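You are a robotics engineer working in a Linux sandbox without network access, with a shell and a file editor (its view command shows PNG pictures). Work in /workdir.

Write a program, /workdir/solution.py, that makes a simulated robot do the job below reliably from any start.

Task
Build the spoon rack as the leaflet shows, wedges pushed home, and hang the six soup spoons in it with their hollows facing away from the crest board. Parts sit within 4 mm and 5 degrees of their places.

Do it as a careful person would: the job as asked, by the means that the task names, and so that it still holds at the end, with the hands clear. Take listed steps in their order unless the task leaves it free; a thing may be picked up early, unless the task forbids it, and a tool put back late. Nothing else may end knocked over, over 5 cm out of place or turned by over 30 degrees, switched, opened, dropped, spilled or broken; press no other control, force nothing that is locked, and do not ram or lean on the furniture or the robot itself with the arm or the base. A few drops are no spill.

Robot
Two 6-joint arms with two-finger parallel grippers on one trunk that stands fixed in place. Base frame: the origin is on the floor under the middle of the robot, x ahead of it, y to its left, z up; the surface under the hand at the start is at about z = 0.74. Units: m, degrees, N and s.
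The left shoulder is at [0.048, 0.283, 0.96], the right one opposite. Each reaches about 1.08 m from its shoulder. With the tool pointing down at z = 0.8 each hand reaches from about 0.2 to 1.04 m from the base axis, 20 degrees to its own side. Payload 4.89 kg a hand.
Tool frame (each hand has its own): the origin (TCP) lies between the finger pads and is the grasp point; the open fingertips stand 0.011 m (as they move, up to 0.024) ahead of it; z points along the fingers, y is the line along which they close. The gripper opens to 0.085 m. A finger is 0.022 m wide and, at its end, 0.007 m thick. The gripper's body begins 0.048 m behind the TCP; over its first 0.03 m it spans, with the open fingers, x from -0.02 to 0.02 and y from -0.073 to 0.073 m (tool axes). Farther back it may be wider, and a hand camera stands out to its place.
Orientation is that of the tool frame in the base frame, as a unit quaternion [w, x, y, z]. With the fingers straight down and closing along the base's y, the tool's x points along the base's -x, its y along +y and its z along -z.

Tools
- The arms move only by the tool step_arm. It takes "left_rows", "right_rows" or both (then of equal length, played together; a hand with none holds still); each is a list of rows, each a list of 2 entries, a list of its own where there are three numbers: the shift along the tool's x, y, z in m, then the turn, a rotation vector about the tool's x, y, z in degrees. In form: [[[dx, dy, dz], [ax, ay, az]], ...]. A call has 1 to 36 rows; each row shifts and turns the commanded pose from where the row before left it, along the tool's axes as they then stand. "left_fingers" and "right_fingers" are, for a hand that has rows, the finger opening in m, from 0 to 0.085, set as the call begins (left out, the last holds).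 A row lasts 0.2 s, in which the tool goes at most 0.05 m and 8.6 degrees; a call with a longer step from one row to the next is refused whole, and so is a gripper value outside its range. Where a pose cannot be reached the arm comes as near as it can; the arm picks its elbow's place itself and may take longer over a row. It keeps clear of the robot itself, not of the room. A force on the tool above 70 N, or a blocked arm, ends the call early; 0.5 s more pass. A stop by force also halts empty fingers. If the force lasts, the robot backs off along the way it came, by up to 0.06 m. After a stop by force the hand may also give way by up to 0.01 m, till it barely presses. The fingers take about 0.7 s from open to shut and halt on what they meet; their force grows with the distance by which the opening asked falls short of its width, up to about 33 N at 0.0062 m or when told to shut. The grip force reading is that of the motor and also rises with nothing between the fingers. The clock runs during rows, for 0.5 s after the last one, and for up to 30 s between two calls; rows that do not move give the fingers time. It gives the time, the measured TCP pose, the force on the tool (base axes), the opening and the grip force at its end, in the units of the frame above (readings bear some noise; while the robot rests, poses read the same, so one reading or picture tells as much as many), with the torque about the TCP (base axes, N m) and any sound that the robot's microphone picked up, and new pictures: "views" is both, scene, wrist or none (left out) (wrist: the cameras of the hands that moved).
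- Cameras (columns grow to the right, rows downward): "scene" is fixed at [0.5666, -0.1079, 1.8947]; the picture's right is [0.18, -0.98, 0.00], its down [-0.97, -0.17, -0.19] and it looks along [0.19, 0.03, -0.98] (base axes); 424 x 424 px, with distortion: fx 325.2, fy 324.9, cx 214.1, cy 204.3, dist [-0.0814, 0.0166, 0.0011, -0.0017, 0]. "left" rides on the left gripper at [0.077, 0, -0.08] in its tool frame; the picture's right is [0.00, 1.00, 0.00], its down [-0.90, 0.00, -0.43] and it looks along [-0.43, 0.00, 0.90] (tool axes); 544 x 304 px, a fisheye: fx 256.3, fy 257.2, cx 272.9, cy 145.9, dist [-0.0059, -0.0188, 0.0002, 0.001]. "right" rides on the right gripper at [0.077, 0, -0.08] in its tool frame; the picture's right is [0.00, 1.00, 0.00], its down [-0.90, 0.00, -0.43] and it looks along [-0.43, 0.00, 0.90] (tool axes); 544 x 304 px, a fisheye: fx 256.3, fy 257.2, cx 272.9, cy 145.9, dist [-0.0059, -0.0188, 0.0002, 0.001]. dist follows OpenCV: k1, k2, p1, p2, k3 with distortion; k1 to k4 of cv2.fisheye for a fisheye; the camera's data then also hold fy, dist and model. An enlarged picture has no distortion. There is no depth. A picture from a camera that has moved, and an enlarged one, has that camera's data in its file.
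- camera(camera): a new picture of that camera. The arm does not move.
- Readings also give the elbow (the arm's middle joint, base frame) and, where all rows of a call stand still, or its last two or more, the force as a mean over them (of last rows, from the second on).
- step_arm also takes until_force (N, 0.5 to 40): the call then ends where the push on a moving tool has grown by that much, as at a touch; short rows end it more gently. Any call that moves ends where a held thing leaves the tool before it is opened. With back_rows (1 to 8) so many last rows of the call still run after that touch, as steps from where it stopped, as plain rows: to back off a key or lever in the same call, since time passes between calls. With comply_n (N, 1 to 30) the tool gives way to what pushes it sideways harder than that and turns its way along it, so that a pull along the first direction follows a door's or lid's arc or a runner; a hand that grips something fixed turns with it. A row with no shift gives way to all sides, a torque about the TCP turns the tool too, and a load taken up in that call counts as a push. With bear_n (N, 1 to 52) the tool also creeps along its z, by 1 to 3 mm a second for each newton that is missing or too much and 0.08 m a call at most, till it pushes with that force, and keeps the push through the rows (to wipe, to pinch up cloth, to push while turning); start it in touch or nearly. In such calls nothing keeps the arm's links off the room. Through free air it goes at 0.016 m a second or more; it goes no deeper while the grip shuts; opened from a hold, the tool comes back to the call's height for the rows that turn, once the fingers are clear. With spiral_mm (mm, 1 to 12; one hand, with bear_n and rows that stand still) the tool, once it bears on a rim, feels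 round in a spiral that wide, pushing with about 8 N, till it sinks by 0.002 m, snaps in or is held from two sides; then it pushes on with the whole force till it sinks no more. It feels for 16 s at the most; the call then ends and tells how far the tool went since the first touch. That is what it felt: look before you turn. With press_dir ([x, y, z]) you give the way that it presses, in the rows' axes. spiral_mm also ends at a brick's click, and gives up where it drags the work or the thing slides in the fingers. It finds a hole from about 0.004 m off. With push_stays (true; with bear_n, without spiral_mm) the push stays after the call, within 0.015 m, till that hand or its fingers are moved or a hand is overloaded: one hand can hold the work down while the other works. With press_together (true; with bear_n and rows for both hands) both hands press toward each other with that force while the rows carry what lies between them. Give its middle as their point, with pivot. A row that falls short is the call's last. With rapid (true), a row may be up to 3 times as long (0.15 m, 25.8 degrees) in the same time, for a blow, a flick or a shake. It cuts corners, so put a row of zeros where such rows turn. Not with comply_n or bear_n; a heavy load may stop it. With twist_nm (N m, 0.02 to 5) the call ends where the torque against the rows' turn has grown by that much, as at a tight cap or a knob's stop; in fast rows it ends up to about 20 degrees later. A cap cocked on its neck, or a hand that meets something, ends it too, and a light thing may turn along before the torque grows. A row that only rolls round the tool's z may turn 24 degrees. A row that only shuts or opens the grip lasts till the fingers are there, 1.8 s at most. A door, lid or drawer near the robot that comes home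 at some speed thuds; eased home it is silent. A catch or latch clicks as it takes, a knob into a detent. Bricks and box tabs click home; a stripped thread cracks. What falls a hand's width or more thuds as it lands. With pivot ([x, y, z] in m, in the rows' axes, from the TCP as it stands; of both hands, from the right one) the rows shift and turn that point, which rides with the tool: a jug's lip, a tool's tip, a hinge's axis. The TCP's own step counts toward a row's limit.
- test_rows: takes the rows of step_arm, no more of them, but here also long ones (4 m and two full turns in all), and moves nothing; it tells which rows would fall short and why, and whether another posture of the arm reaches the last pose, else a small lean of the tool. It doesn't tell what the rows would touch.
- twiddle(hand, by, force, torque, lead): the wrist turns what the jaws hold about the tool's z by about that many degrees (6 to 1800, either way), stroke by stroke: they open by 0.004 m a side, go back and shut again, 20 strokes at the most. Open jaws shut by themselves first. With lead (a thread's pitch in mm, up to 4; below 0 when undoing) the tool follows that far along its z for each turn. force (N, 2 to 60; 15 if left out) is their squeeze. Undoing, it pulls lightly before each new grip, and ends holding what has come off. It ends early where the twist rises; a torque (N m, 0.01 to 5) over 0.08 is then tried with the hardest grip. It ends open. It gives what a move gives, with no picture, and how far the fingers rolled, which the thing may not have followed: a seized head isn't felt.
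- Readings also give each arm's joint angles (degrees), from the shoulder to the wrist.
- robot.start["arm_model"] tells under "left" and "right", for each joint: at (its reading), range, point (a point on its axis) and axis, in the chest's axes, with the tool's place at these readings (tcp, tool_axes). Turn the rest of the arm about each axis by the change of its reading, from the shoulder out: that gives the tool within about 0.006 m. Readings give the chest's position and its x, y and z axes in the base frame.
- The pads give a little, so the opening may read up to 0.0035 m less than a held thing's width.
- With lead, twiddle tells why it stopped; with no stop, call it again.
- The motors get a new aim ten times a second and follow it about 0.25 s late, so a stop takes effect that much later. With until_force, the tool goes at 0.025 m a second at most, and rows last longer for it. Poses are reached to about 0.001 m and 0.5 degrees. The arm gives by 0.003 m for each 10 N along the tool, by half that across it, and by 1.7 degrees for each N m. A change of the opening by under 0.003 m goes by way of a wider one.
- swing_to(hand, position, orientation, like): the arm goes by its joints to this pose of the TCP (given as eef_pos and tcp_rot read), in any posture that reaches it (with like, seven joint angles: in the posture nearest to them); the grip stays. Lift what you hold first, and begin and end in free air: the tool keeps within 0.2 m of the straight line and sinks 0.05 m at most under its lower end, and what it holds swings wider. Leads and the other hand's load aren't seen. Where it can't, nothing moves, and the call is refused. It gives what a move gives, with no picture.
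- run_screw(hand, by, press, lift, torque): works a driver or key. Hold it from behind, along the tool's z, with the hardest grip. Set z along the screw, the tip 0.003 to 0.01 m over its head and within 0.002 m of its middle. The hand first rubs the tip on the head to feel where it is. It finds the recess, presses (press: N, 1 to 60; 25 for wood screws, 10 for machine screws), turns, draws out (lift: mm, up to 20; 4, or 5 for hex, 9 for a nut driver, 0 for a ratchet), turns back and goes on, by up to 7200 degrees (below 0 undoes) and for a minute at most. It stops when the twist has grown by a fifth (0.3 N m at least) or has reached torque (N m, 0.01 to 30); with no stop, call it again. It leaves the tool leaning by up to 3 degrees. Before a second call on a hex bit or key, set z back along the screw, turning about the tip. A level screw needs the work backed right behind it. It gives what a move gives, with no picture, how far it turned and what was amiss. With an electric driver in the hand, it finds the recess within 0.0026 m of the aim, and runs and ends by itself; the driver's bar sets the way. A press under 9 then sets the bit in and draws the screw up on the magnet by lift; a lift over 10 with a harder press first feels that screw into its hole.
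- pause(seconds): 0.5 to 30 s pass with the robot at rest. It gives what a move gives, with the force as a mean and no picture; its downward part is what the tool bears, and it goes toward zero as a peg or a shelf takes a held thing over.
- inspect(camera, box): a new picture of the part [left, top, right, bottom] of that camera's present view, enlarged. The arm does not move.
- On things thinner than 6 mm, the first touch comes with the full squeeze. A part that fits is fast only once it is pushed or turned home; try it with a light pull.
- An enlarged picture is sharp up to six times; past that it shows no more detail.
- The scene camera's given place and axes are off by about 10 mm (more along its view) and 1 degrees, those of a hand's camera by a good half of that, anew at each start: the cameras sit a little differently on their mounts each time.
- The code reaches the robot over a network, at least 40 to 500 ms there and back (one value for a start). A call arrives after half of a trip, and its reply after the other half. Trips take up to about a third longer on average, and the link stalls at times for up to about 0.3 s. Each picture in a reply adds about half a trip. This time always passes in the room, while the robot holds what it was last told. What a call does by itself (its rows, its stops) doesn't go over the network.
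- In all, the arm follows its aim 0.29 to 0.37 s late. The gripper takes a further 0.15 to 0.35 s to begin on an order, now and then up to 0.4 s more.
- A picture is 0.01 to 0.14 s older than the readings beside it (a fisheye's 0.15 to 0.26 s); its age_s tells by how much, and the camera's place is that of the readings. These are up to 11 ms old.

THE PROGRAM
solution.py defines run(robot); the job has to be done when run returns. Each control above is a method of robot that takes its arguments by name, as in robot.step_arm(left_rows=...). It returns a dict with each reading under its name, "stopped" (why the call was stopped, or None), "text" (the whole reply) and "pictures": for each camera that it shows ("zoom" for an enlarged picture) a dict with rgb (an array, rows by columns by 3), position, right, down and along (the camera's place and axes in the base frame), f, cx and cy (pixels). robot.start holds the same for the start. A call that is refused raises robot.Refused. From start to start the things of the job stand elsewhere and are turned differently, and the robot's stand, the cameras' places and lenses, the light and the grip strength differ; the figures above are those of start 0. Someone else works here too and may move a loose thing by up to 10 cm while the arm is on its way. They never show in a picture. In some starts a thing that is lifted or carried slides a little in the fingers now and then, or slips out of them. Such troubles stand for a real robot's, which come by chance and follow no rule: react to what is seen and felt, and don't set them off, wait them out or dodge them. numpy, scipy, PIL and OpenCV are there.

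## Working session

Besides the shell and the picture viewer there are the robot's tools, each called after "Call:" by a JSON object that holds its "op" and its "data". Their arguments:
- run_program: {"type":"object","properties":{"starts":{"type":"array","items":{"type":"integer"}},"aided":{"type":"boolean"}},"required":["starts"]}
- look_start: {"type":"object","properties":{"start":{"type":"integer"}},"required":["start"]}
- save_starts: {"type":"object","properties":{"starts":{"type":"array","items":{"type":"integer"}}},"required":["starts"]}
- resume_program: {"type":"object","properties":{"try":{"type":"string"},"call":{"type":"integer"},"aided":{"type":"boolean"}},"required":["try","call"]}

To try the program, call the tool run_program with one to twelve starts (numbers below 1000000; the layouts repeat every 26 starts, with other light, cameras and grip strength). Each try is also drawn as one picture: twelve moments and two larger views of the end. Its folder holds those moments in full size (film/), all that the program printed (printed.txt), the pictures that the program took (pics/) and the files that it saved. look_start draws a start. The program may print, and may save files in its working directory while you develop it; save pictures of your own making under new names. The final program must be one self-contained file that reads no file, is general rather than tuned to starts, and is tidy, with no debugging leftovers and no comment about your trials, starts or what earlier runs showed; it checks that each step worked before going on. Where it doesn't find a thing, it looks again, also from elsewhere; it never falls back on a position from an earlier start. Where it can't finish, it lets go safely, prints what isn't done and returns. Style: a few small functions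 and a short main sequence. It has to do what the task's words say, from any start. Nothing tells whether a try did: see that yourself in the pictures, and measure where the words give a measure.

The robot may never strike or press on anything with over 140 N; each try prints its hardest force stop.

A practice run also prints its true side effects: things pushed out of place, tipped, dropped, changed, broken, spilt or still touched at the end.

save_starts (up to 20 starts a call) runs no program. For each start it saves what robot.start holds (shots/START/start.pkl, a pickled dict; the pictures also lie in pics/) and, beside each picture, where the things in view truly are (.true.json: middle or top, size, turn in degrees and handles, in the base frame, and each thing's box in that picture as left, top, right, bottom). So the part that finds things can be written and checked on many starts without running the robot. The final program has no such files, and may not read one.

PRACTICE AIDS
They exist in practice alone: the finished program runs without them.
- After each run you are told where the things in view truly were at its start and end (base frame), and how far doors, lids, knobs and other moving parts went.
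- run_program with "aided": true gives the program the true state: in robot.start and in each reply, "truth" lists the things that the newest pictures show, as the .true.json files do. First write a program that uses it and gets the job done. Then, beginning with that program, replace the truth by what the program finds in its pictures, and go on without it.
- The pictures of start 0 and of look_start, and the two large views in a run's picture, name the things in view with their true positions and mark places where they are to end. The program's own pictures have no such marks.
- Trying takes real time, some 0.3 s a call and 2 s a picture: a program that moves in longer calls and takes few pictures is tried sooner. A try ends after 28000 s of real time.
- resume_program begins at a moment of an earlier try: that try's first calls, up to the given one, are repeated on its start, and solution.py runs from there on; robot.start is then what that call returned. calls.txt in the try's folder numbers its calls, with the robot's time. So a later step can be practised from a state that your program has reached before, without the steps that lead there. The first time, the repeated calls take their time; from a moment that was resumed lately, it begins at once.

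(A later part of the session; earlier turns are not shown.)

```bash
cd /workdir; cat src/60_plans.py
```

```text
# ---------------------------------------------------------------- how to hold a part and where to put it

class Grip:
    """A way to hold a part: the fingers come from above and close along the part's axis "across" at a spot.

    With lying, the spot lies under the part and the fingertips stay just above it. Twisted fingers turn the part as
    they shut, so that the tool's pose in the part's frame goes from pose to hold. A rough grip only moves a part aside.
    """

    def __init__(self, spot, across, width, spare, lean, sign, twist, lying, rough, cost):
        along, (cosine, sine, _) = np.cross(across, Z), heading(lean)
        z = along * sine - Z * cosine
        tip = along * 13 * sine * abs(sine) + Z * (1 + 11 * abs(sine)) if lying else 13 * z
        self.hold = frame(spot + tip - z * fingertip(width), sign * across, z)
        self.pose = pose(*spot, rz=twist) @ pose(*-np.array(spot)) @ self.hold
        self.width, self.rough = width, rough
        self.opening = min(width / heading(twist)[0] + 24 * abs(np.tan(np.radians(twist))) + spare, 85)
        self.cost = cost + (lean / 57) ** 2 + (twist / 25) ** 2 + rough


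def grips(spots, across, width, spare, leans, twists=(0,), lying=True, rough=False, far=np.inf):
    """All grips at these spots; a spot costs more the farther it is from the first, 1 at the distance far."""
    return [Grip(spot, across, width, spare, lean, sign, twist, lying, rough, (norm(np.subtract(spot, spots[0])) / far) ** 2)
            for spot, lean, sign, twist in itertools.product(spots, leans, (1, -1), twists)]


def rough_grips(*widths):
    """Rough grips across a part that lies along x, given as pairs of x and the width there."""
    return [grip for x, width in widths
            for grip in grips([(x, 0, -6)], Y, width, 12, range(-60, 61, 12), (0, -25, 25, -50, 50), rough=True)]


class Grips:
    """Those of some grips that clear the part itself, with their numbers as arrays."""

    def __init__(self, shape, candidates):
        self.each = []
        for grip in candidates:
            balls = placed(grip.pose, gripper_balls(grip.opening))
            if (Thing(shape, pose()).distance(balls[:, :3]) - balls[:, 3]).min() > (0.5 if shape is FOOT else 3):
                self.each.append(grip)
        self.poses, self.holds, self.costs, self.rough = (np.array([getattr(grip, name) for grip in self.each])
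                                                          for name in ("pose", "hold", "cost", "rough"))
        self.bulks = np.array([gripper_balls(grip.opening) for grip in self.each])


LEANS = range(-70, 71, 10)
GRIPS = {shape: Grips(shape, candidates) for shape, candidates in (
    (FOOT, grips([(x, 0, -7) for x in (-115.15, 115.15)], X, 19.7, 4.8, (-16, -8, 0, 8, 16))),
    (SIDE, grips([(0, 14.5, 132), (0, -2, 124), (0, -34, 76)], X, 10, 24, LEANS, lying=False, far=90)),
    (SHELF, grips([(x, 0, -6) for x in (0, -22, 22, -45, 45, -70, 70)], Y, 44, 14, LEANS, far=60)),
    (CREST, grips([(x, 0, 70 - abs(x) / 8) for x in (0, -20, 20, -40, 40, -60, 60, -80, 80)], Y, 8, 24, LEANS,
                  lying=False, far=60)),
    (WEDGE, grips([(-20, 0, -5)], Y, 13, 16, range(0, 51, 10)) + rough_grips((-12, 13), (12, 10))
     + grips([(0, 0, -6)], X, 48, 14, range(-60, 61, 12), (0, -20, 20), rough=True)),
    (LONG_SPOON, grips([(46, 0, -6)], Y, 25, 16, range(-10, 41, 10)) + rough_grips((44, 25), (90, 15), (130, 16))),
    (SHORT_SPOON, grips([(38, 0, -6)], Y, 23, 16, range(-10, 41, 10)) + rough_grips((34, 24), (60, 17), (88, 15))))}


class Seat:
    """A place in the rack: the part's pose when it is let go, the direction it comes from, and how deep it goes in.

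    The part is pushed till it meets this force, and aimed that much beyond its pose.
    """

    def __init__(self, name, shape, where, out, depth, force=10, beyond=5):
        self.name, self.shape, self.pose, self.out, self.depth = name, shape, where, out, depth
        self.force, self.beyond, self.stage = force, beyond, out * (depth + 28) + Z * 12 * (shape is WEDGE)


def hanging(x, y, z):
    return frame((x, y, z), X, -Y)


SEATS = ([Seat("a side", SIDE, pose(x), Z, 20) for x in (SPAN, -SPAN)]
         + [Seat("the lower shelf", SHELF, pose(0, LOW_Y, 94), Z, 35),
            Seat("the upper shelf", SHELF, pose(0, HIGH_Y, 144), Z, 35)]
         + [Seat("a wedge", WEDGE, pose(end * (SPAN + 6), y, z, rz=90 + 90 * end), end * X, 23, 3, 0)
            for y, z in ((LOW_Y, 106), (HIGH_Y, 156)) for end in (1, -1)]
         + [Seat("the crest board", CREST, pose(0, CREST_Y, 150), Z, 40)]
         + [Seat("a long spoon", LONG_SPOON, hanging(x, HIGH_Y, 150 + 66), Z, 81, 3, 0) for x in (0, 55, -55)]
         + [Seat("a short spoon", SHORT_SPOON, hanging(x, LOW_Y, 100 + 57), Z, 46, 3, 0) for x in (0, 55, -55)])


def strains(room, things, shape, tools, lift, wanted=True):
    """How hard it is to come to these tool poses (by place and grip) and to lift a part off there.

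    The costs are given by place, hand and grip, and are infinite for what is impossible or not wanted.
    """
    costs = np.full((len(tools), 2, tools.shape[1]), np.inf)
    for index, hand in enumerate(room.hands):
        place, grip = np.nonzero(np.broadcast_to(wanted, costs.shape)[:, index] & hand.lens.calibrated)
        tool = tools[place, grip]
        joints = hand.joints(np.stack([tool, shifted(tool, 4 * Z), tool @ pose(z=-BACK), shifted(tool, lift)], 1))
        slack = hand.slack(joints).min(-1)
        place, grip, joints, slack = (array[slack > 0] for array in (place, grip, joints, slack))
        gaps = hand.clearance(joints, GRIPS[shape].bulks[grip, None], things)
        cost = (np.maximum(20 - slack, 0) / 10) ** 2 + np.maximum((0, 5, 15, 15) - gaps, 0) @ (0, 0.5, 0.1, 0.1)
        costs[place, index, grip] = np.where((gaps > (0.2, 0.2, 6, 6)).all(1), cost, np.inf)
    return costs


def footing(thing):
    """The pose by which a thing is gripped: a spoon that lies awry is gripped as if it were level."""
    where = levelled(thing.pose) if thing.awry else thing.pose
    lowest = carry(where, thing.shape.balls[:, :3])[:, 2].min()
    return shifted(where, Z * np.clip(BENCH - lowest, 0, 3))


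def taking(room, things, thing):
    """The cost of taking a thing up from among these things, by hand and grip."""
    known, others = GRIPS[thing.shape], [other for other in things if other is not thing]
    held = np.array([[hand.load is thing and grip is hand.grasp for grip in known.each] for hand in room.hands])
    if held.any():
        return np.where(held, 0, np.inf)
    return known.costs + strains(room, others, thing.shape, (footing(thing) @ known.poses)[None], thing.lift)[0]


def seating(room, things, seat, site, wanted=True):
    """The cost of putting a part in its seat with the foot at this site, by the part's turn, hand and grip."""
    known = GRIPS[seat.shape]
    tools = np.array([site @ seat.pose @ turn @ known.holds for turn in seat.shape.turns])
    return strains(room, things, seat.shape, tools, site[:3, :3] @ seat.stage, wanted & ~known.rough)


def floor_plan(room, things, clutter=True):
    """The distance on the bench to these things, and to the clutter and the edges of the working area."""
    taken = room.layers[-1][0].values < 0
    taken[:-CORNER[1] // CELL] = taken[:, :-CORNER[0] // CELL] = taken[-1] = taken[:, -1] = True
    taken = np.uint8(taken & clutter)
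    for thing in things:
        outline = (carry(inv(room.bench) @ thing.pose, thing.shape.balls[:, :3])[:, :2] - CORNER) / CELL
        cv2.fillConvexPoly(taken, cv2.convexHull(np.int32(np.rint(outline))), 1)
    return Field(taken > 0, CORNER, CELL)


def floor_gaps(room, plan, shape, places):
    """The least distance in a floor plan for a part at each of these places."""
    return plan(placed(inv(room.bench) @ places, np.r_[shape.balls[::2], [[*shape.centre, 0]]])).min(-1)


def free_spots(room, things, shape):
    """Poses at which a part can lie on the bench, and a cost for each that has little room around it."""
    draws = np.random.default_rng(0).uniform((30, 60, 0), (420, room.length, 360), (6000, 3))
    spots = np.array([room.bench @ pose(x, y, shape.thick / 2, rz=angle) for x, y, angle in draws])
    gaps = floor_gaps(room, floor_plan(room, things), shape, spots)
    return spots[gaps > 18][:700], np.maximum(36 - gaps[gaps > 18][:700], 0) / 8


class Move:
    """A thing, the hand and the grip for it, and where it is to go: into a seat with a turn, or else to a spot."""

    def __init__(self, room, thing, costs, targets, seat=None):
        target, hand, grip = np.unravel_index(costs.argmin(), costs.shape)
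        self.cost, self.thing, self.seat, self.target = costs.min(), thing, seat, targets[target]
        self.hand, self.grip = room.hands[hand], GRIPS[thing.shape].each[grip]


def direct_move(room, thing, seat):
    take = taking(room, room.things, thing) + (np.inf if thing.awry else 0)
    put = seating(room, room.without(thing), seat, room.rack[0].pose, np.isfinite(take))
    return Move(room, thing, take + put, thing.shape.turns, seat)


def relay_move(room, thing, seat, things):
    """A move to a free spot among these things from which the part can best go on to the seat."""
    known, others = GRIPS[thing.shape], [other for other in things if other is not thing]
    take, (spots, cramped) = taking(room, room.things, thing), free_spots(room, things, thing.shape)
    onward = known.costs + seating(room, others, seat, things[0].pose).min(0)
    handy = [np.isfinite(costs) & (costs <= np.sort(costs)[:, 11:12]) for costs in (take, onward)]
    first = take + strains(room, others, thing.shape, spots[:, None] @ known.holds, LIFT, handy[0])
    second = onward + strains(room, others, thing.shape, spots[:, None] @ known.poses, LIFT, handy[1])
    astray = 20 + norm(spots[:, :3, 3] - carry(things[0].pose, -200 * Y), axis=1) / 50
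    return Move(room, thing, first + (2 + cramped + np.minimum(second.min((1, 2)), astray))[:, None, None], spots)


def best_move(room, seat, parts):
    """The easiest move that brings one of the parts into the seat or nearer to it."""
    later = room.things + [Thing(seat.shape, room.rack[0].pose @ seat.pose)]
    now = {thing: min(taking(room, room.things, thing).min(), 20) for thing in parts}
    urgency = {thing: min(taking(room, later, thing).min(), 20) - now[thing] for thing in parts}
    moves = [direct_move(room, thing, seat) for thing in parts]
    if min(move.cost for move in moves) > 4 and seat.shape in LOOSE:
        thing = min(parts, key=now.get)
        moves.append(relay_move(room, thing, seat, room.things))
        moves[-1].cost += 3 * thing.relays
    move = min(moves, key=lambda move: move.cost - urgency[move.thing])
    if np.isinf(move.cost):
        raise Trouble(f"no grip brings {seat.name} to its place")
    return move


def facing(room, where):
    """The foot's pose, end for end if need be, such that the rack will face the front of the bench."""
    return max((where @ turn for turn in FOOT.turns), key=lambda site: site[:3, 1] @ room.bench[:3, 0])


def built(site, count=len(SEATS)):
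    """The foot at a site and so many parts in their seats."""
    return [Thing(FOOT, site)] + [Thing(seat.shape, site @ seat.pose) for seat in SEATS[:count]]


def site_cost(room, site, takes):
    """How hard it is to build the rack at this site; takes gives the cost of taking up the sides and the crest."""
    around, total = [thing for thing in room.things if thing.shape in (STAND, LEAFLET, CREST)], 0
    for index, seat in sorted(enumerate(SEATS), key=lambda entry: entry[1].shape is not CREST):
        take = takes.get(seat.shape, GRIPS[seat.shape].costs)
        total += (take + seating(room, built(site, index) + around, seat, site, take < take.min() + 5)).min() ** 2
        if np.isinf(total):
            return total
    shelves = [thing for thing in room.things if thing.shape is SHELF]
    return total + sum(min(taking(room, built(site, 2) + around, shelf).min(), 10) ** 2 for shelf in shelves)


class Drags:
    """The cheapest ways to drag the foot over the bench, on a grid of shifts and turns round its present pose."""

    def __init__(self, room):
        self.room, foot = room, room.rack[0]
        steps = np.meshgrid(np.arange(-168, 90, 8), np.arange(-200, 201, 10), np.arange(-124, 125, 4), indexing="ij")
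        self.places = np.zeros(steps[0].shape + (4, 4)) + [pose(rz=angle) @ foot.pose for angle in steps[2][0, 0]]
        self.places[..., :3, 3] = foot.pose[:3, 3] + np.stack(steps[:2], -1) @ room.bench[:3, :2].T
        start, small = (steps[0] == 0) & (steps[1] == 0) & (steps[2] == 0), small_things(room)
        gaps = floor_gaps(room, floor_plan(room, room.without(foot, *small)), FOOT, self.places)
        free = gaps >= min(gaps[start][0], 6)
        free[free] = np.max([hand.slack(hand.joints(self.places[free][:, None] @ GRIPS[FOOT].poses)).max(1)
                             for hand in room.hands], 0) > 4
        tolls = np.where(free, 1 + np.maximum(16 - gaps, 0) / 4, np.inf)
        tolls[free] += 5 * (floor_gaps(room, floor_plan(room, small, False), FOOT, self.places[free]) < 8)
        self.costs, self.roomy = np.where(start, 0, np.inf), gaps > 9
        for _ in range(70):
            self.costs = np.minimum(self.costs, ndimage.minimum_filter(self.costs, 3) + tolls)

    def sites(self):
        """Cells with the foot pulled as near as it will come, at various turns and places along the bench."""
        cells = np.argwhere(np.isfinite(self.costs) & self.roomy)
        local = inv(self.room.bench) @ self.places[tuple(cells.T)]
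        turns = np.degrees(np.arcsin(local[:, 0, 0] * np.sign(local[:, 1, 0])))
        order = np.argsort(local[:, 0, 3] + 0.3 * self.costs[tuple(cells.T)])
        groups = np.rint(np.c_[turns / 10, local[:, 1, 3] / 30])[order]
        first = np.unique(groups, axis=0, return_index=True)[1]
        return [tuple(cell) for cell in cells[order[np.sort(first[abs(groups[first, 0]) < 5])]][:40]]

    def way(self, cell):
        """The foot's poses from the present one to that of a cell."""
        cells, costs = [np.array(cell)], np.pad(self.costs, 1, constant_values=np.inf)
        steps = np.array(sorted(itertools.product((-1, 0, 1), repeat=3), key=norm))
        while self.costs[tuple(cells[-1])] > 0:
            cells.append(cells[-1] + steps[np.argmin(costs[tuple((cells[-1] + 1 + steps).T)])])
        return self.places[tuple(np.array(cells[::-1]).T)]


def small_things(room):
    return [thing for thing in room.things if thing.shape.radius < 100 and not thing.seat]


def way_to_site(room):
    """The foot's poses on the way to a site where all seats can be reached; just one if it lies well."""
    takes = {shape: np.max([taking(room, room.things, thing) for thing in room.things if thing.shape is shape], 0)
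             for shape in (SIDE, CREST)}
    present = site_cost(room, facing(room, room.rack[0].pose), takes)
    if present > 12:
        drags = Drags(room)
        costs = {cell: site_cost(room, facing(room, drags.places[cell]), takes) + drags.costs[cell] / 10
                 for cell in drags.sites()}
        cell = min(costs, key=costs.get, default=None)
        if cell and costs[cell] + 4 < present:
            return drags.way(cell)
    return room.rack[0].pose[None]
```

```bash
cd /workdir; cat src/70_survey.py src/80_tasks.py src/90_main.py
```

```text
# ---------------------------------------------------------------- finding things

CELL, CORNER = 2, np.array([-40, -40])
LEVEL = (7, 7, 0.01, 0.01, 0.01, 2.5)
# For each shape the height of the outline over the bench, and how far a first guess of its pose may be off.
GUESSES = {FOOT: (22, UNCALIBRATED), STAND: (27, LEVEL), LEAFLET_HEM: (1, LEVEL), SHELF: (22, (4, 4, 6, 2, 3, 2)),
           WEDGE: (12, (4, 4, 1, 1, 1, 5)), LONG_SPOON: (22, (4, 4, 6, 10, 5, 3)), SHORT_SPOON: (22, (4, 4, 6, 10, 6, 4))}
LOOSE = {SHELF: 2, LONG_SPOON: 3, SHORT_SPOON: 3, WEDGE: 4}


def find_bench(views, within):
    """The bench's frame, from the green area that the views show within this distance."""
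    points = lattice((-200, -1500), (1900, 1700), 5, BENCH)
    green = np.zeros(points.shape[:2], bool)
    for view in views:
        near = norm(points - view.eye, axis=-1) < within
        green |= (sample(view.usable * view.likeness("bench"), view.pixels(points)) > 0.6) & near
    green = ndimage.binary_opening(green, np.ones((4, 4)))
    if green.sum() < 4000:
        raise Trouble("the bench is not in view")
    labels = ndimage.label(ndimage.binary_dilation(green, iterations=20))[0] * green
    spots = points[labels == np.argmax(np.bincount(labels[green]))]
    hull = spots[spatial.ConvexHull(spots[:, :2]).vertices]
    turn = pose(rz=min(np.arange(-90, 90, 0.5), key=lambda angle: np.ptp(hull @ heading(angle))))
    return turn @ pose(*carry(inv(turn), hull).min(0))


def blanket(height, beyond=0):
    """A layer that covers the bench from this far to the left of its right edge."""
    return Field(np.pad(np.ones((160, 70), bool), 1), (-10, beyond - 10), 10), height


def overview(room, offset=0):
    """Views of the bench from high above."""
    spots = zip(itertools.cycle((150 + offset, 400 - offset)), range(150, 1051, 150))
    return [look_at(room.hands, carry(room.bench, (x, y, 0)), 430) for x, y in spots]


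def bench_points(room, level):
    return carry(room.bench, lattice(CORNER, (700, room.length), CELL, level))


def variants(thing):
    """Poses that are easily mistaken for the thing's."""
    if thing.shape in (WEDGE, STAND, LEAFLET):
        return [thing.pose, thing.pose @ pose(rz=180)]
    if thing.shape.bowl:
        return [levelled(thing.pose) @ pose(rx=roll) for roll in (0, 28, -28)]
    return [thing.pose]


def best_fit(room, things, views, starts, spread):
    """Fits things that lie together from each of several poses for the first of them; keeps the best fit."""
    parts, fits = [inv(things[0].pose) @ thing.pose for thing in things], []
    for start in starts:
        for thing, part in zip(things, parts):
            thing.pose = start @ part
        fits.append(Fit(things, views, spread, room.things))
    best = max(fits, key=lambda fit: fit.support)
    best.place(best.state)
    return best


def nearest(views, thing, count):
    return sorted(views, key=lambda view: norm(view.eye - thing.centre))[:count]


def runs_on(image, x, y, angle):
    """From 0 to 1, how far a strip of walnut seems to run on past an end of a wedge that lies so in a plan view."""
    ends = ((x, y) + np.outer([-36, -31, 31, 36], heading(angle)[:2])) / CELL
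    return abs(sample(image, ends.reshape(2, 2, 2))).mean(1).max()


def guesses(room, shape, views):
    """Poses at which the views may show a thing of this shape that is not yet known, each with a score up to 1."""
    level = GUESSES[shape][0]
    if shape is STAND:
        green = plan_view(views, "bench", bench_points(room, 0), room.things)[1]
        image = np.where(green < 0, -1, 1 - green)
    else:
        image = plan_view(views, shape.material, bench_points(room, level), room.things)[0]
    found = [(score - 0.4 * (runs_on(image, x, y, angle) if shape is WEDGE else 0),
              room.bench @ pose(*CORNER + (x, y), level - shape.thick / 2, rz=angle) @ pose(*-shape.centre))
             for score, x, y, angle in matches(shape, image, CELL)]
    return sorted(found, key=lambda guess: -guess[0])


def overlaps(room, thing):
    """Whether the thing would lie where a known one does."""
    spine = carry(thing.pose, (thing.shape.balls[:, :3] + thing.shape.centre) / 2)
    return any((other.distance(spine) < 2).mean() > 0.15 for other in room.things)


def discover(room, shape, views, count):
    """Adds up to count things of this shape to the room, with what goes with them; returns those added."""
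    found, added = [], []
    for score, where in guesses(room, shape, views)[:count + 4] if count > 0 else []:
        things = [Thing(part, where @ offset) for part, offset in GROUPS.get(shape, [(shape, pose())])]
        starts = [where] if shape.bowl else variants(things[0])
        fit = best_fit(room, things, nearest(views, things[0], 1 if shape is FOOT else 3), starts, GUESSES[shape][1])
        found.append((score + fit.support, things))
    for merit, things in sorted(found, key=lambda entry: -entry[0]):
        if merit > (1.25 if shape is WEDGE else 1.15 if shape.bowl else 0.9) and count and not overlaps(room, things[0]):
            room.things, added, count = room.things + things, added + things, count - 1
    return added


def insist(room, shape, views):
    """Finds the one thing of this shape, with more views if need be."""
    for offset in (120, 250, None):
        things = discover(room, shape, views, 1)
        if things or offset is None:
            break
        views += overview(room, offset)
    if not things:
        raise Trouble(f"the {shape.name} was not found")
    return things


def working_length(room, views):
    """How far from the bench's right edge the first large thing to the left of the stand lies."""
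    green = plan_view(views, "bench", bench_points(room, 0), room.things)[1]
    solid = ndimage.binary_opening((green[:, 30:280] >= 0) & (green[:, 30:280] < 0.3), np.ones((12, 30)))
    places = CORNER[1] + CELL * np.flatnonzero(solid.any(1))
    return min(places[places > carry(inv(room.bench), room.stock[0].centre)[1] + 130], default=room.length) - 5


def take_stock(room, views):
    """Finds the parts that lie about, and the rests and other clutter under and between them."""
    held = [hand.load for hand in room.hands]
    room.things = [thing for thing in room.things if thing.seat or thing in held or thing.shape not in LOOSE]
    for shape, count in LOOSE.items():
        discover(room, shape, views, count - sum(thing.shape is shape for thing in room.things))
    points, small = bench_points(room, 12), [thing for thing in room.things if thing.shape.radius < 100]
    walnut = plan_view(views, "walnut", points, [thing for thing in room.things if thing not in small])[0]
    clutter = ndimage.binary_opening(abs(walnut) > 0.5, np.ones((3, 3)))
    for thing in small + room.rack + room.stock:
        clutter &= thing.distance(points) > 7
    room.layers = [blanket(130, room.length), (Field(clutter, CORNER, CELL), 11)]


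def explore(robot):
    """Finds the bench and all that is on it, and calibrates the hand cameras on the way."""
    room, pictures = Room(robot), robot.start["pictures"]
    views = [View(pictures["scene"], Lens(pictures["scene"]))] + [hand.view(pictures[hand.name]) for hand in room.hands]
    room.bench, room.layers = find_bench(views, 3000), [blanket(265)]
    for hand in room.hands:
        hand.withdraw()
    views = overview(room)
    room.rack = insist(room, FOOT, views)
    calibrate(views, room.rack[0])
    room.bench = find_bench(views, 800)
    room.stock = insist(room, STAND, views)
    insist(room, LEAFLET_HEM, views)
    room.length = working_length(room, views)
    room.layers, close = [blanket(130, room.length), blanket(45)], []
    for hand in room.hands:
        if len(vantages(hand, room.rack[0].centre, 250, [], 0)) > 5:
            for _ in range(5):
                close.append(look_at([hand], room.rack[0].centre, 250, [v for v in close if v.lens is hand.lens], 75))
    calibrate(views + close, room.rack[0])
    room.bench, room.wall = find_bench(views, 800), 30
    Fit(room.stock, nearest(views + close, room.stock[0], 5), LEVEL, room.things)
    take_stock(room, views)
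    return room
# ---------------------------------------------------------------- handling a part

PECKS = [(0, 0), (2, 0), (-2, 0), (0, 1.5), (0, -1.5), (4, 0), (-4, 0), (6, 0), (-6, 0)]


def fit_loose(room, thing, views, starts, spread):
    """Fits a loose part; one that seems to lie on the bare bench is laid quite flat on it."""
    fit = best_fit(room, [thing], views, starts, spread)
    if tilt(thing.pose) < 8 and thing.centre[2] < BENCH + thing.shape.thick / 2 + 2.5:
        fit = best_fit(room, [thing], views, [flat(thing.pose, thing.shape.thick / 2)], np.array(LEVEL) / 4)
    thing.awry = thing.shape.bowl > 0 and apart(thing.pose, levelled(thing.pose))[1] > 12
    return fit


def locate(room, thing, hand):
    """Looks at a thing from two sides and corrects its pose; returns the views."""
    views, known = [], thing.pose
    for _ in range(2):
        views.append(look_at([hand], thing.centre, 130 + thing.shape.radius, views))
    if thing in room.stock or thing in room.rack:
        group = room.stock if thing in room.stock else room.rack
        fit = Fit(group, views, LEVEL, room.things)
        if thing is not room.rack[0]:
            Fit([thing], views, (0.5, 0.5, 0.3, 0.3, 0.3, 0.3), room.things)
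    else:
        fit = fit_loose(room, thing, views, variants(thing), GUESSES[thing.shape][1])
    if fit.support < (0.42 if thing.shape.bowl else 0.5):
        thing.pose = known
        raise Trouble(f"the {thing.shape.name} is not where it was")
    return views


def grasp(room, move, views):
    """Shuts the fingers on a thing, after a last look from close by."""
    hand, thing, grip = move.hand, move.thing, move.grip
    hand.go(footing(thing) @ grip.pose @ pose(z=-BACK), grip.opening)
    view = hand.look()
    last = Fit([Thing(thing.shape, thing.pose)], [view], (1, 1, 1, 0.7, 0.7, 0.7), room.without(thing))
    if last.seen > 10 and last.support < 0.3:
        raise Trouble(f"the {thing.shape.name} has been moved")
    if thing in room.rack:
        Fit([thing], views + [view], np.array(LEVEL) / 6, room.things)
    elif thing not in room.stock:
        fit_loose(room, thing, views + [view], [thing.pose], [1.5] * 6)
    goal = footing(thing) @ grip.pose
    hand.settle(goal @ pose(z=-14), 0.5 if thing.shape is FOOT else 1)
    if not hand.shift(goal[:3, 2] * 14, 3, until_force=5):
        hand.settle(goal, 1)
    miss = numbers(inv(goal) @ hand.tool)
    if miss[2] > -3.5:
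        hand.grip(0)
    if miss[2] <= -3.5 or not -5 < hand.width - grip.width < (9 if grip.rough else 4):
        hand.release(grip.opening)
        raise Trouble(f"the fingers did not get hold of the {thing.shape.name}")
    hand.load, hand.grasp, hand.hold = thing, grip, inv(grip.hold @ pose(miss[0], 0, miss[2], ry=miss[4]))


def take(room, plan, move):
    """Takes a thing up as planned; plan gives the move anew once the thing has been looked at."""
    if move.hand.load is not move.thing:
        views = locate(room, move.thing, move.hand)
        move = plan(move.thing)
        grasp(room, move, views)
        move.hand.shift(move.thing.lift, 6)
        room.stock = [thing for thing in room.stock if thing is not move.thing]
        move.thing.lift, move.thing.awry = LIFT, move.thing.awry or move.grip.rough
    return move


def put_down(move):
    """Lays the load on the bench at the move's spot."""
    hand, thing = move.hand, move.thing
    goal = move.target @ inv(hand.hold)
    hand.go(shifted(goal, LIFT))
    hand.shift(-12 * Z)
    hand.shift(Z * (goal[2, 3] - hand.tool[2, 3] - 2), 2, until_force=3)
    hand.release(move.grip.width + 22)
    thing.pose, thing.awry, thing.relays = move.target, False, thing.relays + 1


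def check_hold(room, hand, view):
    """Corrects the load's pose in the hand from a view of it."""
    thing = hand.load
    fit = Fit([thing], [view], (2, 0.4, 2, 1.5, 2.5, 1.5), room.things, hand.tool)
    if thing.shape in LOOSE and fit.support > 0.5:
        hand.hold = inv(hand.tool) @ thing.pose
    thing.pose = hand.tool @ hand.hold


def check_rack(room, views, spread):
    """Corrects the rack's pose from views of it."""
    boards = [thing for thing in room.rack if thing.shape.radius > 100]
    fit = Fit(boards, views, np.array(LEVEL) * spread / LEVEL[0], room.things)
    if fit.seen > 30 and fit.support < 0.33:
        fit.place(np.zeros(6))
        raise Trouble("the rack is not where it was")
    for thing in room.rack:
        thing.pose = thing.pose if thing in boards else fit.motion @ thing.pose


def seated_tool(room, move, hold, shift):
    """The tool's pose with the move's part, so held, at this shift from its seat."""
    return room.rack[0].pose @ pose(*shift) @ move.seat.pose @ move.target @ inv(hold)


def insert(room, move):
    """Brings the load into its seat, feeling for the opening if it does not go in at once, and lets go."""
    hand, thing, seat = move.hand, move.thing, move.seat
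    hand.go(seated_tool(room, move, hand.hold, seat.stage))
    view = hand.look()
    check_hold(room, hand, view)
    check_rack(room, [view], 1.5)
    goal, axes, level = seated_tool(room, move, hand.hold, 0 * Z), room.rack[0].pose[:3, :3], seat.shape is WEDGE
    out, across = axes @ seat.out, goal[:3, 1]
    for slide, side in PECKS:
        offset = out * (seat.depth + 5) + (3 * Z if level else np.cross(across, out) * slide) + across * side
        hand.settle(shifted(goal, offset))
        if level:
            hand.shift(-6 * Z, 0.5, until_force=1.5)
        hand.shift(-out * (seat.depth + 5 + seat.beyond), 2, until_force=seat.force)
        if (hand.tool - goal)[:3, 3] @ out < 8:
            break
    else:
        hand.settle(shifted(goal, axes @ seat.stage), 3)
        thing.awry = seat.shape in LOOSE
        raise Trouble(f"{seat.name} did not go in")
    hand.load, thing.pose, thing.seat = None, room.rack[0].pose @ seat.pose @ move.target, seat
    room.rack.append(thing)
    if level:
        hand.grip(move.grip.width + 10)
        drive_home(room, move)
    else:
        hand.release(move.grip.width + 10)


def drive_home(room, move):
    """Pushes on a wedge's head with the shut fingers till it is tight."""
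    hand, out = move.hand, room.rack[0].pose[:3, :3] @ move.seat.out
    hand.settle(seated_tool(room, move, inv(move.grip.hold), 27 * move.seat.out + 1.5 * Z), 1)
    hand.grip(0)
    hand.shift(-28 * out, 1, until_force=4)
    hand.shift(12 * out, 4)
    hand.shift(-BACK * hand.aim[:3, 2], 10)
    move.thing.pose = move.thing.pose @ pose(x=7)


def verify(room, move):
    hand, thing = move.hand, move.thing
    if thing.shape.bowl:
        thing.pose = thing.pose @ pose(x=11 if thing.shape is LONG_SPOON else 19)
    views = [hand.look()]
    views.append(look_at([hand], thing.centre, 230, views))
    check_rack(room, views, 3)
    spread = (3, 3, 4, 5, 3, 3) if thing.shape.bowl else (4, 1, 1, 1, 1, 2) if thing.shape is WEDGE else (2, 2, 2, 1, 1, 1)
    Fit([Thing(thing.shape, thing.pose)], views, spread, room.without(thing), room.rack[0].pose @ pose(*carry(inv(room.rack[0].pose), thing.centre)))


def fill(room, seat):
    """Brings a part into a seat, by way of free spots on the bench if need be."""
    if any(thing.seat is seat for thing in room.rack):
        return
    for _ in range(4):
        parts = [hand.load for hand in room.hands if hand.load]
        parts = parts or [thing for thing in room.things if thing.shape is seat.shape and not thing.seat]
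        if not parts:
            raise Trouble(f"{seat.name} was not found")
        move = take(room, lambda thing: best_move(room, seat, [thing]), best_move(room, seat, parts))
        if move.seat:
            insert(room, move)
            return verify(room, move)
        put_down(move)
    raise Trouble(f"{seat.name} could not be brought within reach")


def move_aside(room, thing, things):
    """Lays a small part down at a spot that is free among these things, if it can be got there."""
    seat = next(seat for seat in SEATS if seat.shape is thing.shape)

    def plan(_):
        move = relay_move(room, thing, seat, things)
        if np.isinf(move.cost):
            raise Trouble(f"the {thing.shape.name} cannot be moved aside")
        return move

    move = relay_move(room, thing, seat, things)
    if np.isfinite(move.cost):
        put_down(take(room, plan, move))


def drag(room, way):
    """Drags the foot along as much of the way as one grip on the strip beside a slot allows."""
    foot, known = room.rack[0], GRIPS[FOOT]
    costs = np.maximum.accumulate(strains(room, room.without(foot), FOOT, way[:, None] @ known.poses, LIFT)) + known.costs
    count = np.isfinite(costs).any((1, 2)).sum()
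    if count < 2:
        raise Trouble("the foot cannot be dragged")
    move = Move(room, foot, costs[count - 1:count], way[count - 1:])
    grasp(room, move, locate(room, foot, move.hand))
    tools = [move.hand.aim, *way[1:count] @ inv(move.hand.hold) @ inv(move.hand.tool) @ move.hand.aim]
    move.hand.follow([tool for a, b in zip(tools, tools[1:]) for tool in between(a, b, 7, 2.5)])
    move.hand.release(move.grip.opening)
    locate(room, foot, move.hand)


def place_foot(room):
    """Gets the foot to where all seats can be reached, with no small part in its way or shut in by the rack."""
    for _ in range(4):
        room.rack[0].pose = facing(room, room.rack[0].pose)
        way = way_to_site(room)
        things = built(facing(room, way[-1])) + [Thing(FOOT, where) for where in way] + room.without(room.rack[0])
        swept = floor_plan(room, things[len(SEATS) + 1:][:len(way)], False)
        for thing in sorted(small_things(room), key=lambda thing: all(hand.load is not thing for hand in room.hands)):
            blocking = len(way) > 1 and floor_gaps(room, swept, thing.shape, thing.pose) < 8
            shut_in = taking(room, things, thing).min() > 3 + taking(room, room.things, thing).min()
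            if blocking or shut_in or any(hand.load is thing for hand in room.hands):
                move_aside(room, thing, things)
        if len(way) == 1:
            break
        drag(room, way)
    room.rack[0].pose = facing(room, room.rack[0].pose)


def review(room):
    """Looks the whole bench over again and finds the rack, the stand and the loose parts anew."""
    views = overview(room)
    for group in (room.rack, room.stock):
        starts = [group[0].pose]
        if Fit(group, nearest(views, group[0], 4), LEVEL, room.things).support < 0.45:
            room.things = room.without(*group)
            starts += [where @ turn for _, where in guesses(room, group[0].shape, views)[:3] for turn in FOOT.turns]
            room.things += group
            best_fit(room, group, nearest(views, group[0], 4), starts, LEVEL)
    take_stock(room, views)


def persist(room, step, *arguments):
    """Does a step; after trouble, looks the bench over and tries again."""
    for attempt in range(5):
        try:
            if attempt:
                review(room)
            return step(room, *arguments)
        except Trouble as trouble:
            print("trouble:", trouble)
    raise Trouble("giving up")
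def run(robot):
    room = explore(robot)
    persist(room, place_foot)
    for index, seat in enumerate(SEATS):
        if seat.shape is WEDGE and SEATS[index - 1].shape is not WEDGE:
            review(room)
        persist(room, fill, seat)
    for hand in room.hands:
        hand.go(hand.rest)
```

```bash
cd /workdir; cat dev/debug.py dev/load.py dev/fake.py dev/sum.py dev/truth.py dev/build.sh dev/sub.py; cat tmp/d1.py; cat tmp/d2.py
```

```text
import pickle, time as _time, traceback
np.set_printoptions(precision=1, suppress=True, linewidth=220)
LOG = open("log.txt", "w")
VIEWS, STATE = [], dict(room=None, calls=0, truth={})
def say(*a): LOG.write(" ".join(str(x) for x in a) + "\n"); LOG.flush()
SH = {"rack foot": FOOT, "rack side": SIDE, "rack shelf": SHELF, "wedge": WEDGE, "crest board": CREST, "short cherry soup spoon": SHORT_SPOON, "long ash soup spoon": LONG_SPOON}
def gname(g): return 'w%.0f at%s lean%.0f tw%.0f cam%s' % (g.width, (g.hold[:3, 3] + g.hold[:3, 2] * fingertip(g.width)).round().astype(int), tilt(g.hold @ pose(rx=180)), apart(g.pose, g.hold)[1], g.hold[:2, 0].round())
_step = Hand.follow
def _logged(self, poses, opening=None, **options):
    STATE["room"] = self.room; STATE["calls"] += (len(poses) + 35) // 36
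    try: return _step(self, poses, opening, **options)
    finally:
        if options.get("views") is None:
            say("    ", self.name[0], "#%d t%.0f" % (STATE["calls"], self.reply["time_s"]), "n%d" % len(poses), "" if opening is None else "open %.1f" % opening, options or "", "at", self.tool[:3, 3],
                "err", self.tool[:3, 3] - self.aim[:3, 3], "%.1f" % apart(self.tool, self.aim)[1], "F", self.force, "w%.1f" % self.width,
                (self.reply["stopped"] or "")[:70], [l for l in self.reply["text"].split("\n") if "out of reach" in l] or "", self.reply.get("sound") or "")
Hand.follow = _logged
_view = Hand.view
def _viewed(self, picture):
    view = _view(self, picture)
    view.truth = self.reply.get("truth"); view.index = len(VIEWS); view.hand = self.name; view.width = self.width
    view.poses = [(t.shape.name, t.pose.copy()) for t in self.room.things]; view.load = self.load and self.room.things.index(self.load)
    VIEWS.append(view)
    return view
Hand.view = _viewed
def true_of(thing, views):
    found = [t for v in views[-1:] for t in (getattr(v, "truth", None) or []) if SH.get(t["name"]) is thing.shape]
    if not found: return ""
    t = min(found, key=lambda t: norm(np.array(t["centre"]) * 1000 - thing.centre))
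    turn = (t["yaw"] - yaw(thing.pose) + 90) % 180 - 90
    return "TRUE-belief %s yaw %.1f tilt %.0f/%.0f" % (np.array(t["centre"]) * 1000 - thing.centre, turn, t["tilt"], tilt(thing.pose))
_fit = Fit.__init__
def _fitted(self, things, views, *a, **k):
    _fit(self, things, views, *a, **k)
    if STATE.get("verbose"):
        say("   fit", things[0].shape.name + "+" * (len(things) > 1), [getattr(v, "index", -1) for v in views], "sup %.2f seen %.0f" % (self.support, self.seen), self.state, true_of(things[0], views))
        for v in views[-1:]: v.fitted = getattr(v, "fitted", []) + [(t.shape.name, t.pose.copy()) for t in things]
Fit.__init__ = _fitted
def _wrap(name, describe=lambda *a: "", verbose=None):
    inner = globals()[name]
    def outer(*a, **k):
        say("==" if name in ("fill", "place_foot", "review") else " -", name, describe(*a), "#%d cpu%.0f" % (STATE["calls"], _time.process_time()))
        before = STATE.get("verbose")
        if verbose is not None: STATE["verbose"] = verbose
        try: return inner(*a, **k)
        except Trouble as e:
            if name in ("fill", "place_foot", "review"): say("!! TROUBLE", e)
            raise
        finally: STATE["verbose"] = before
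    globals()[name] = outer
_wrap("fill", lambda room, seat: "%d %s" % (SEATS.index(seat), seat.name), True)
_wrap("place_foot", verbose=True); _wrap("review", verbose=False)
_wrap("locate", lambda room, thing, hand: "%s %s" % (thing.shape.name, thing.centre))
_wrap("grasp", lambda room, m, v: "%s %s %s cost %.1f %s" % (m.thing.shape.name, m.hand.name, gname(m.grip), m.cost, "to seat" if m.seat else "to %s" % numbers(m.target)[[0, 1, 5]]))
for _n in ("insert", "put_down", "verify", "drag", "drive_home"): _wrap(_n)
def rack_truth(reply, shape):
    T = reply.get("truth") or []
    foot = [t for t in T if t["name"] == "rack foot"]
    if not foot: return
    room = STATE["room"]; site = min((pose(*np.array(foot[0]["centre"]) * 1000 + 11 * Z, rz=foot[0]["yaw"] + a) for a in (0, 180)), key=lambda p: apart(p, room.rack[0].pose)[1])
    say("  TRUE rack:", " ".join("%s%s y%.0f t%.0f" % (t["name"].split()[-1][:2], carry(inv(site), np.array(t["centre"]) * 1000), (t["yaw"] - yaw(site) + 180) % 360 - 180, t["tilt"]) for t in T if SH.get(t["name"]) is shape and t["centre"][2] > 0.8 and abs(carry(inv(site), np.array(t["centre"]) * 1000)[0]) < 150))
_verify = verify
def verify(room, move):
    try: return _verify(room, move)
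    finally: rack_truth(move.hand.reply, move.thing.shape)
def dump():
    room = STATE["room"]
    def packed(p): return dict(p, rgb=cv2.imencode(".png", p["rgb"])[1])
    pickle.dump(dict(bench=room.bench, length=room.length, views=[dict(picture=packed(v.picture), tcp=v.tool[:3, 3], hand=v.hand, width=v.width, bench=v.lens.bench, error=v.lens.error, truth=v.truth, poses=v.poses, load=v.load, fitted=getattr(v, "fitted", [])) for v in VIEWS]), open("log.pkl", "wb"))
_explore = explore
def explore(robot):
    room = _explore(robot)
    pickle.dump(dict(bench=room.bench, length=room.length, clutter=room.layers[1][0].values < 0, things=[(t.shape.name, t.pose) for t in room.things], ready=[h.lens.calibrated for h in room.hands]), open("room.pkl", "wb"))
    say("explored", [(t.shape.name[:2]) for t in room.things], [(h.lens.calibrated, h.lens.error) for h in room.hands])
    return room
_run = run
def run(robot):
    try: _run(robot)
    except Exception as e:
        say("!! ENDED", traceback.format_exc()); print("ENDED", repr(e)[:200])
    finally: dump(); say("end cpu%.0f" % _time.process_time())
_persist = persist
def persist(room, step, *a):
    try: _persist(room, step, *a)
    except Trouble:
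        if not a or a[0].shape in (SIDE, SHELF, CREST) or any(h.load for h in room.hands): raise
        say("!! SKIPPED", a[0].name)
import glob,sys
sys.path.insert(0,'/workdir/dev')
for _f in sorted(glob.glob('/workdir/src/*.py')): exec(compile(open(_f).read(),_f,'exec'))
from truth import *
from PIL import Image
import time
np.set_printoptions(precision=2,suppress=True,linewidth=170)
SH={'rack foot':FOOT,'rack side':SIDE,'rack shelf':SHELF,'wedge':WEDGE,'crest board':CREST,'short cherry soup spoon':SHORT_SPOON,'long ash soup spoon':LONG_SPOON}
def true_things(T):
    out=[]
    for t in T:
        s=SH[t['name']]; c=np.array(t['centre'])*1000
        a=t['yaw']+(180 if s in(WEDGE,LONG_SPOON,SHORT_SPOON) else 0)
        th=Thing(s,pose(*c,rz=a)@pose(*-s.centre)); th.tilt=t['tilt']; out.append(th)
    return out
def draw(view,things,others=(),scale=1,colour=(255,0,255)):
    im=cv2.resize(view.picture['rgb'],None,fx=scale,fy=scale,interpolation=cv2.INTER_CUBIC)
    for t in things:
        e=Edges(view,[t],[o for o in list(things)+list(others) if o is not t],2)
        for p in e.pixels: cv2.circle(im,tuple(np.rint(((p+.5)*scale-.5)*16).astype(int)),10,colour,-1,cv2.LINE_AA,4)
    return im
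def montage(ims,cols,out='/workdir/tmp/a.png'):
    w=max(i.shape[1] for i in ims); rows=[]
    for k in range(0,len(ims),cols):
        h=max(i.shape[0] for i in ims[k:k+cols]); r=np.zeros((h,w*cols,3),np.uint8)
        for j,i in enumerate(ims[k:k+cols]): r[:i.shape[0],j*w:j*w+i.shape[1]]=i
        rows.append(r)
    Image.fromarray(np.vstack(rows)).save(out)
import pickle
NAMES={s.name:s for s in (FOOT,SIDE,SHELF,WEDGE,CREST,LONG_SPOON,SHORT_SPOON,STAND)}
class _L: pass
def logged(run):
    d=glob.glob(f'/workdir/runs/{run}*/log.pkl')[0]; out=[]
    for v in pickle.load(open(d,'rb'))['views']:
        l=_L(); l.bench=v['bench']; l.error=v['error']
        if v['picture']['rgb'].ndim<3: v['picture']['rgb']=cv2.imdecode(v['picture']['rgb'],1)
        w=View(v['picture'],l,v['tcp'],gripper_balls(v['width'])[:-4]) if v['hand']!='scene' else View(v['picture'],l)
        w.things=[Thing(NAMES[n],p) for n,p in v['poses'] if n in NAMES]; w.truth=v['truth']; w.hand=v['hand']; w.fitted=[Thing(NAMES[n],p) for n,p in v.get('fitted',[])]; w.load=v.get('load'); w.index=len(out); out.append(w)
    return out
def survey_log(run, calibrated=True):
    D=pickle.load(open(glob.glob(f'/workdir/runs/{run}/log.pkl')[0],'rb')); lenses={}; V=[]
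    for v in D['views']:
        if v['hand'] not in lenses:
            l=lenses[v['hand']]=_L(); l.bench=v['bench']; l.true=[w['error'] for w in D['views'] if w['hand']==v['hand']][-1]
            l.error=l.true.copy() if calibrated else np.zeros(7)
        w=View(v['picture'],lenses[v['hand']],v['tcp'],gripper_balls(v['width'])[:-4]); w.hand=v['hand']; w.truth=v['truth']; w.index=len(V)
        w.things=[Thing(NAMES[n],p) for n,p in v['poses'] if n in NAMES]; V.append(w)
    room=Room.__new__(Room); room.things=[]; room.layers=[]; room.hands=[]; room.bench=D['bench']
    return room,V
S12=[0,1,2,3,5,6,7,8,13,15,16,22]
exec(open('/workdir/dev/fake.py').read())
NAMES[LEAFLET.name]=LEAFLET
def load_room(s):
    D=pickle.load(open(f'/workdir/tmp/room{s}.pkl','rb')); room=Room(Fake(s)); room.bench,room.length,room.wall=D['bench'],D['length'],-30
    room.layers=[blanket(265)]
    for hand in room.hands: hand.withdraw(); hand.lens.calibrated=not(s in(1,16) and hand.name=='right')
    room.wall=30; room.things=[Thing(NAMES[n],p) for n,p in D['things']]
    room.rack=[t for t in room.things if t.shape is FOOT]; room.stock=[t for t in room.things if t.shape in (STAND,SIDE,CREST)]
    room.layers=[blanket(130,room.length),(Field(D['clutter'],CORNER,CELL),11)]
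    return room
def blame(room,hand,tool,opening,skip):
    j=hand.joints(tool); sl=hand.slack(j)
    if sl<2: return -100+sl,'reach j%d'%np.argmin(np.minimum(j-LIMITS[:,0],LIMITS[:,1]-j))+'=%.0f'%j[np.argmin(np.minimum(j-LIMITS[:,0],LIMITS[:,1]-j))]
    b=hand.balls(j,gripper_balls(opening)); loc=carry(inv(room.bench),b[:,:3]); c={'bench':loc[:,2],'wall':loc[:,1]+room.wall}
    for k,(f,h) in enumerate(room.layers): c['layer%d'%k]=extruded(f(loc),loc[:,2]-h)
    for k,t in enumerate(room.things):
        if t not in skip: c[t.shape.name+str(k)]=t.distance(b[:,:3])
    for o in room.hands:
        if o is not hand:
            idle=o.balls(o.joints(o.rest),gripper_balls(85)); idle=idle[idle[:,3]>20]; c['other arm']=(spatial.distance.cdist(b[:,:3],idle[:,:3])-idle[:,3]).min(1)-15
    n=min(c,key=lambda n:(c[n]-b[:,3]).min()); g=c[n]-b[:,3]; i=g.argmin()
    return g[i],'%s ball%d(r%.0f) sl%.0f'%(n,i,b[i,3],sl)
def why(room,shape,place,lift,skip,top=3):
    out=[]; G=GRIPS[shape]
    for hand in room.hands:
        for g in G.each:
            t=place@g.pose; r=[blame(room,hand,x,g.opening,skip) for x in (t,t@pose(z=-BACK),shifted(t,lift))]
            k=int(np.argmin([r[0][0],r[1][0]-6,r[2][0]-6])); out.append((r[k][0]-6*(k>0),'%s %s k%d %s'%(hand.name[0],gname(g),k,r[k][1])))
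    return ' | '.join('%.0f %s'%o for o in sorted(out,reverse=True)[:top])
def gname(g): return 'w%.0f at%s lean%.0f tw%.0f'%(g.width,(g.hold[:3,3]+g.hold[:3,2]*fingertip(g.width)).round().astype(int),tilt(g.hold@pose(rx=180)),apart(g.pose,g.hold)[1])
def topview(room,extra=()):
    im=np.dstack([(room.layers[1][0].values<0)*120]*3).astype(np.uint8)
    for t,col in [(t,(255,100,0)) for t in room.things]+list(extra):
        for p in (carry(inv(room.bench)@t.pose,t.shape.points)[:,:2]-CORNER)/CELL: cv2.circle(im,tuple(p.astype(int)),0,col,-1)
    im=cv2.copyMakeBorder(im,0,max(0,600-im.shape[0]),0,0,0)[:600]
    return np.ascontiguousarray(im.transpose(1,0,2)[::-1,::-1])
# kinematic fake robot for offline tests of the planning: no physics, pictures are those of the start
class Fake:
    class Refused(Exception): pass
    def __init__(self, s):
        self.start = start(s); self.start["truth"] = truth(s); self.state = dict(self.start); self.rows = 0; self.calls = 0
    def step_arm(self, **kw):
        self.calls += 1
        for n in ("left", "right"):
            if n + "_rows" in kw:
                T = pose(*np.array(self.state[n + "_eef_pos"]) * 1000); T[:3, :3] = Rotation.from_quat(np.roll(self.state[n + "_tcp_rot"], -1)).as_matrix()
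                assert len(kw[n + "_rows"]) <= 36
                for d, a in kw[n + "_rows"]:
                    assert norm(d) <= .05 and norm(a) <= 8.6, (d, a)
                    T = T @ pose(*np.array(d) * 1000, *a); self.rows += 1
                self.state[n + "_eef_pos"] = (T[:3, 3] / 1000).tolist(); self.state[n + "_tcp_rot"] = np.roll(Rotation.from_matrix(T[:3, :3]).as_quat(), 1).tolist()
                if n + "_fingers" in kw: self.state[n + "_grip_width"] = kw[n + "_fingers"]
                c = T @ MOUNT; p = dict(self.start["pictures"][n]); p.update(position=(c[:3, 3] / 1000).tolist(), right=c[:3, 0], down=c[:3, 1], along=c[:3, 2])
                self.state["pictures"] = {n: p}
        self.state["time_s"] = self.rows * .2 + self.calls * .8; self.state["stopped"] = None; self.state["text"] = ""
        return dict(self.state)
# compact summary of run logs: python dev/sum.py 017 [starts]
import sys,glob,re
for d in sorted(glob.glob('/workdir/runs/%s_start*'%sys.argv[1]),key=lambda d:int(d.split('start')[-1])):
    s=d.split('start')[-1]
    if sys.argv[2:] and s not in sys.argv[2:]: continue
    try: L=open(d+'/log.txt').read().split('\n')
    except OSError: continue
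    out=[]; ins=False; last={}; t=0
    for l in L:
        m=re.search(r' t(\d+) n',l); t=m.group(1) if m else t
        if l.startswith('== fill'): out.append(' '+l.split()[2]+':')
        elif l.startswith('== review'): out.append('(rev)')
        elif l.startswith(' - grasp'):
            m=re.search(r'(left|right) w(\d+).*lean(\d+) tw(\d+).*cost (\S+) to (seat)?',l); out.append('%s%s%s%s'%(m.group(1)[0].upper(),m.group(3),'t' if m.group(4)!='0' else '','' if m.group(6) else '>')); ins=False
        elif l.startswith(' - insert'): ins=True; k=0
        elif l.startswith(' - d') or l.startswith(' - verify'): ins=False
        elif ins and 'until_force' in l and "1.5}" not in l: k+=1; out.append('+' if k>1 else '')
        elif l.startswith('!!'): out.append('['+re.sub(r'\b(the|TROUBLE|cherry|ash|spoon) ?','',l[3:])[:38]+']')
        elif 'TRUE rack' in l:
            for p in re.findall(r'(\w\w)\[([^\]]*)\] y(\S+) t(\d+)',l):
                x,y,z=map(float,p[1].split()); last[p[0],round(x/50),round(y/25)]=(x,y,z,int(p[3]))
        if 'out of reach' in l and l.startswith('    '): out.append('{reach}')
        if 'thud' in l: out.append('{thud}')
    print(s,'t=%s'%t,''.join(out),L[-2][:12] if len(L)>1 else '')
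    print('    we',[(abs(v[0]),v[3]) for k,v in last.items() if k[0]=='we'],'sp',[(int(v[2]),v[3]-90) for k,v in last.items() if k[0]=='sp'])
import json,pickle
def truth(s):
    T={}
    for c in ['scene','left','right']:
        for t in json.load(open(f'/workdir/shots/{s}/pics/000_{c}.true.json'))['things']: T[(t['name'],tuple(t['centre']))]=t
    return [T[k] for k in sorted(T)]
def start(s): return pickle.load(open(f'/workdir/shots/{s}/start.pkl','rb'))
#!/bin/bash
# usage: dev/build.sh [extra files...]
cd /workdir; python - "$@" <<'P'
import glob,sys
parts=[open(f).read().strip('\n') for f in sorted(glob.glob('src/*.py'))+sys.argv[1:]]
open('solution.py','w').write('\n\n\n'.join(parts)+'\n')
P
python -m py_compile solution.py && wc -l solution.py; rm -rf __pycache__
def sub(p,*pairs):
    p='/workdir/src/'+p; s=open(p).read()
    for a,b in zip(pairs[::2],pairs[1::2]):
        assert s.count(a)==1,(p,a,s.count(a)); s=s.replace(a,b)
    open(p,'w').write(s)
# dry run of the whole plan with perfect perception on a kinematic fake robot
exec(open('/workdir/dev/load.py').read())
class Fit:
    def __init__(s,*a,**k): s.support=1; s.seen=100; s.motion=np.eye(4)
def best_fit(room,things,views,starts,spread):
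    if len(starts)==1: things[0].pose=starts[0]
    return Fit()
def review(room): pass
Hand.view=lambda self,p: type('V',(),dict(eye=carry(self.tool,MOUNT[:3,3]),tool=self.tool))
_grasp=grasp
def grasp(room,move,views):
    g=move.hand.grip; move.hand.grip=lambda o: g(o or move.grip.width)
    print('   %s %s %s %.1f %s'%(move.thing.shape.name[:7],move.hand.name[0],gname(move.grip),move.cost,'seat' if move.seat else 'to %s'%numbers(move.target)[[0,1,5]].round()),flush=True) if VERB else OUT.append('%s%s%.0f%s'%(move.thing.shape.name[:2],move.hand.name[0].upper(),move.cost,'' if move.seat else '>'))
    _grasp(room,move,views); del move.hand.grip
def persist(room,step,*a):
    try: step(room,*a)
    except Trouble as e:
        OUT.append('[%s]'%e)
        for h in room.hands: h.load=None
        if a:
            for t in room.things:
                if t.shape is a[0].shape and not t.seat: t.pose=room.rack[0].pose@a[0].pose; t.seat=a[0]; break
VERB=sys.argv[1]=='v'
for s in map(int,sys.argv[2:]):
    room=load_room(s); OUT=[]; t0=time.time(); explore=lambda r: room
    run(None); print(s,'sim%.0f cpu%.0f'%(room.hands[0].robot.state['time_s'],time.time()-t0),' '.join(OUT),flush=True)
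src=open('/workdir/tmp/d1.py').read(); exec(src[:src.index("VERB=")])
import traceback
_go=Hand.go
def go(self,goal,opening=None,poses=None):
    try: _go(self,goal,opening,poses)
    except Trouble:
        print(traceback.extract_stack()[-2].name,'from',self.aim[:3,3],self.joints(self.aim),'to',goal[:3,3],self.joints(goal),self.clearance(self.joints(np.array([self.aim,goal])),self.bulk(opening or 0)))
        print(blame(self.room,self,self.aim,self.width,[self.load]),blame(self.room,self,goal,opening or self.width,[self.load])); raise
Hand.go=go
exec(src[src.index("VERB="):])
```

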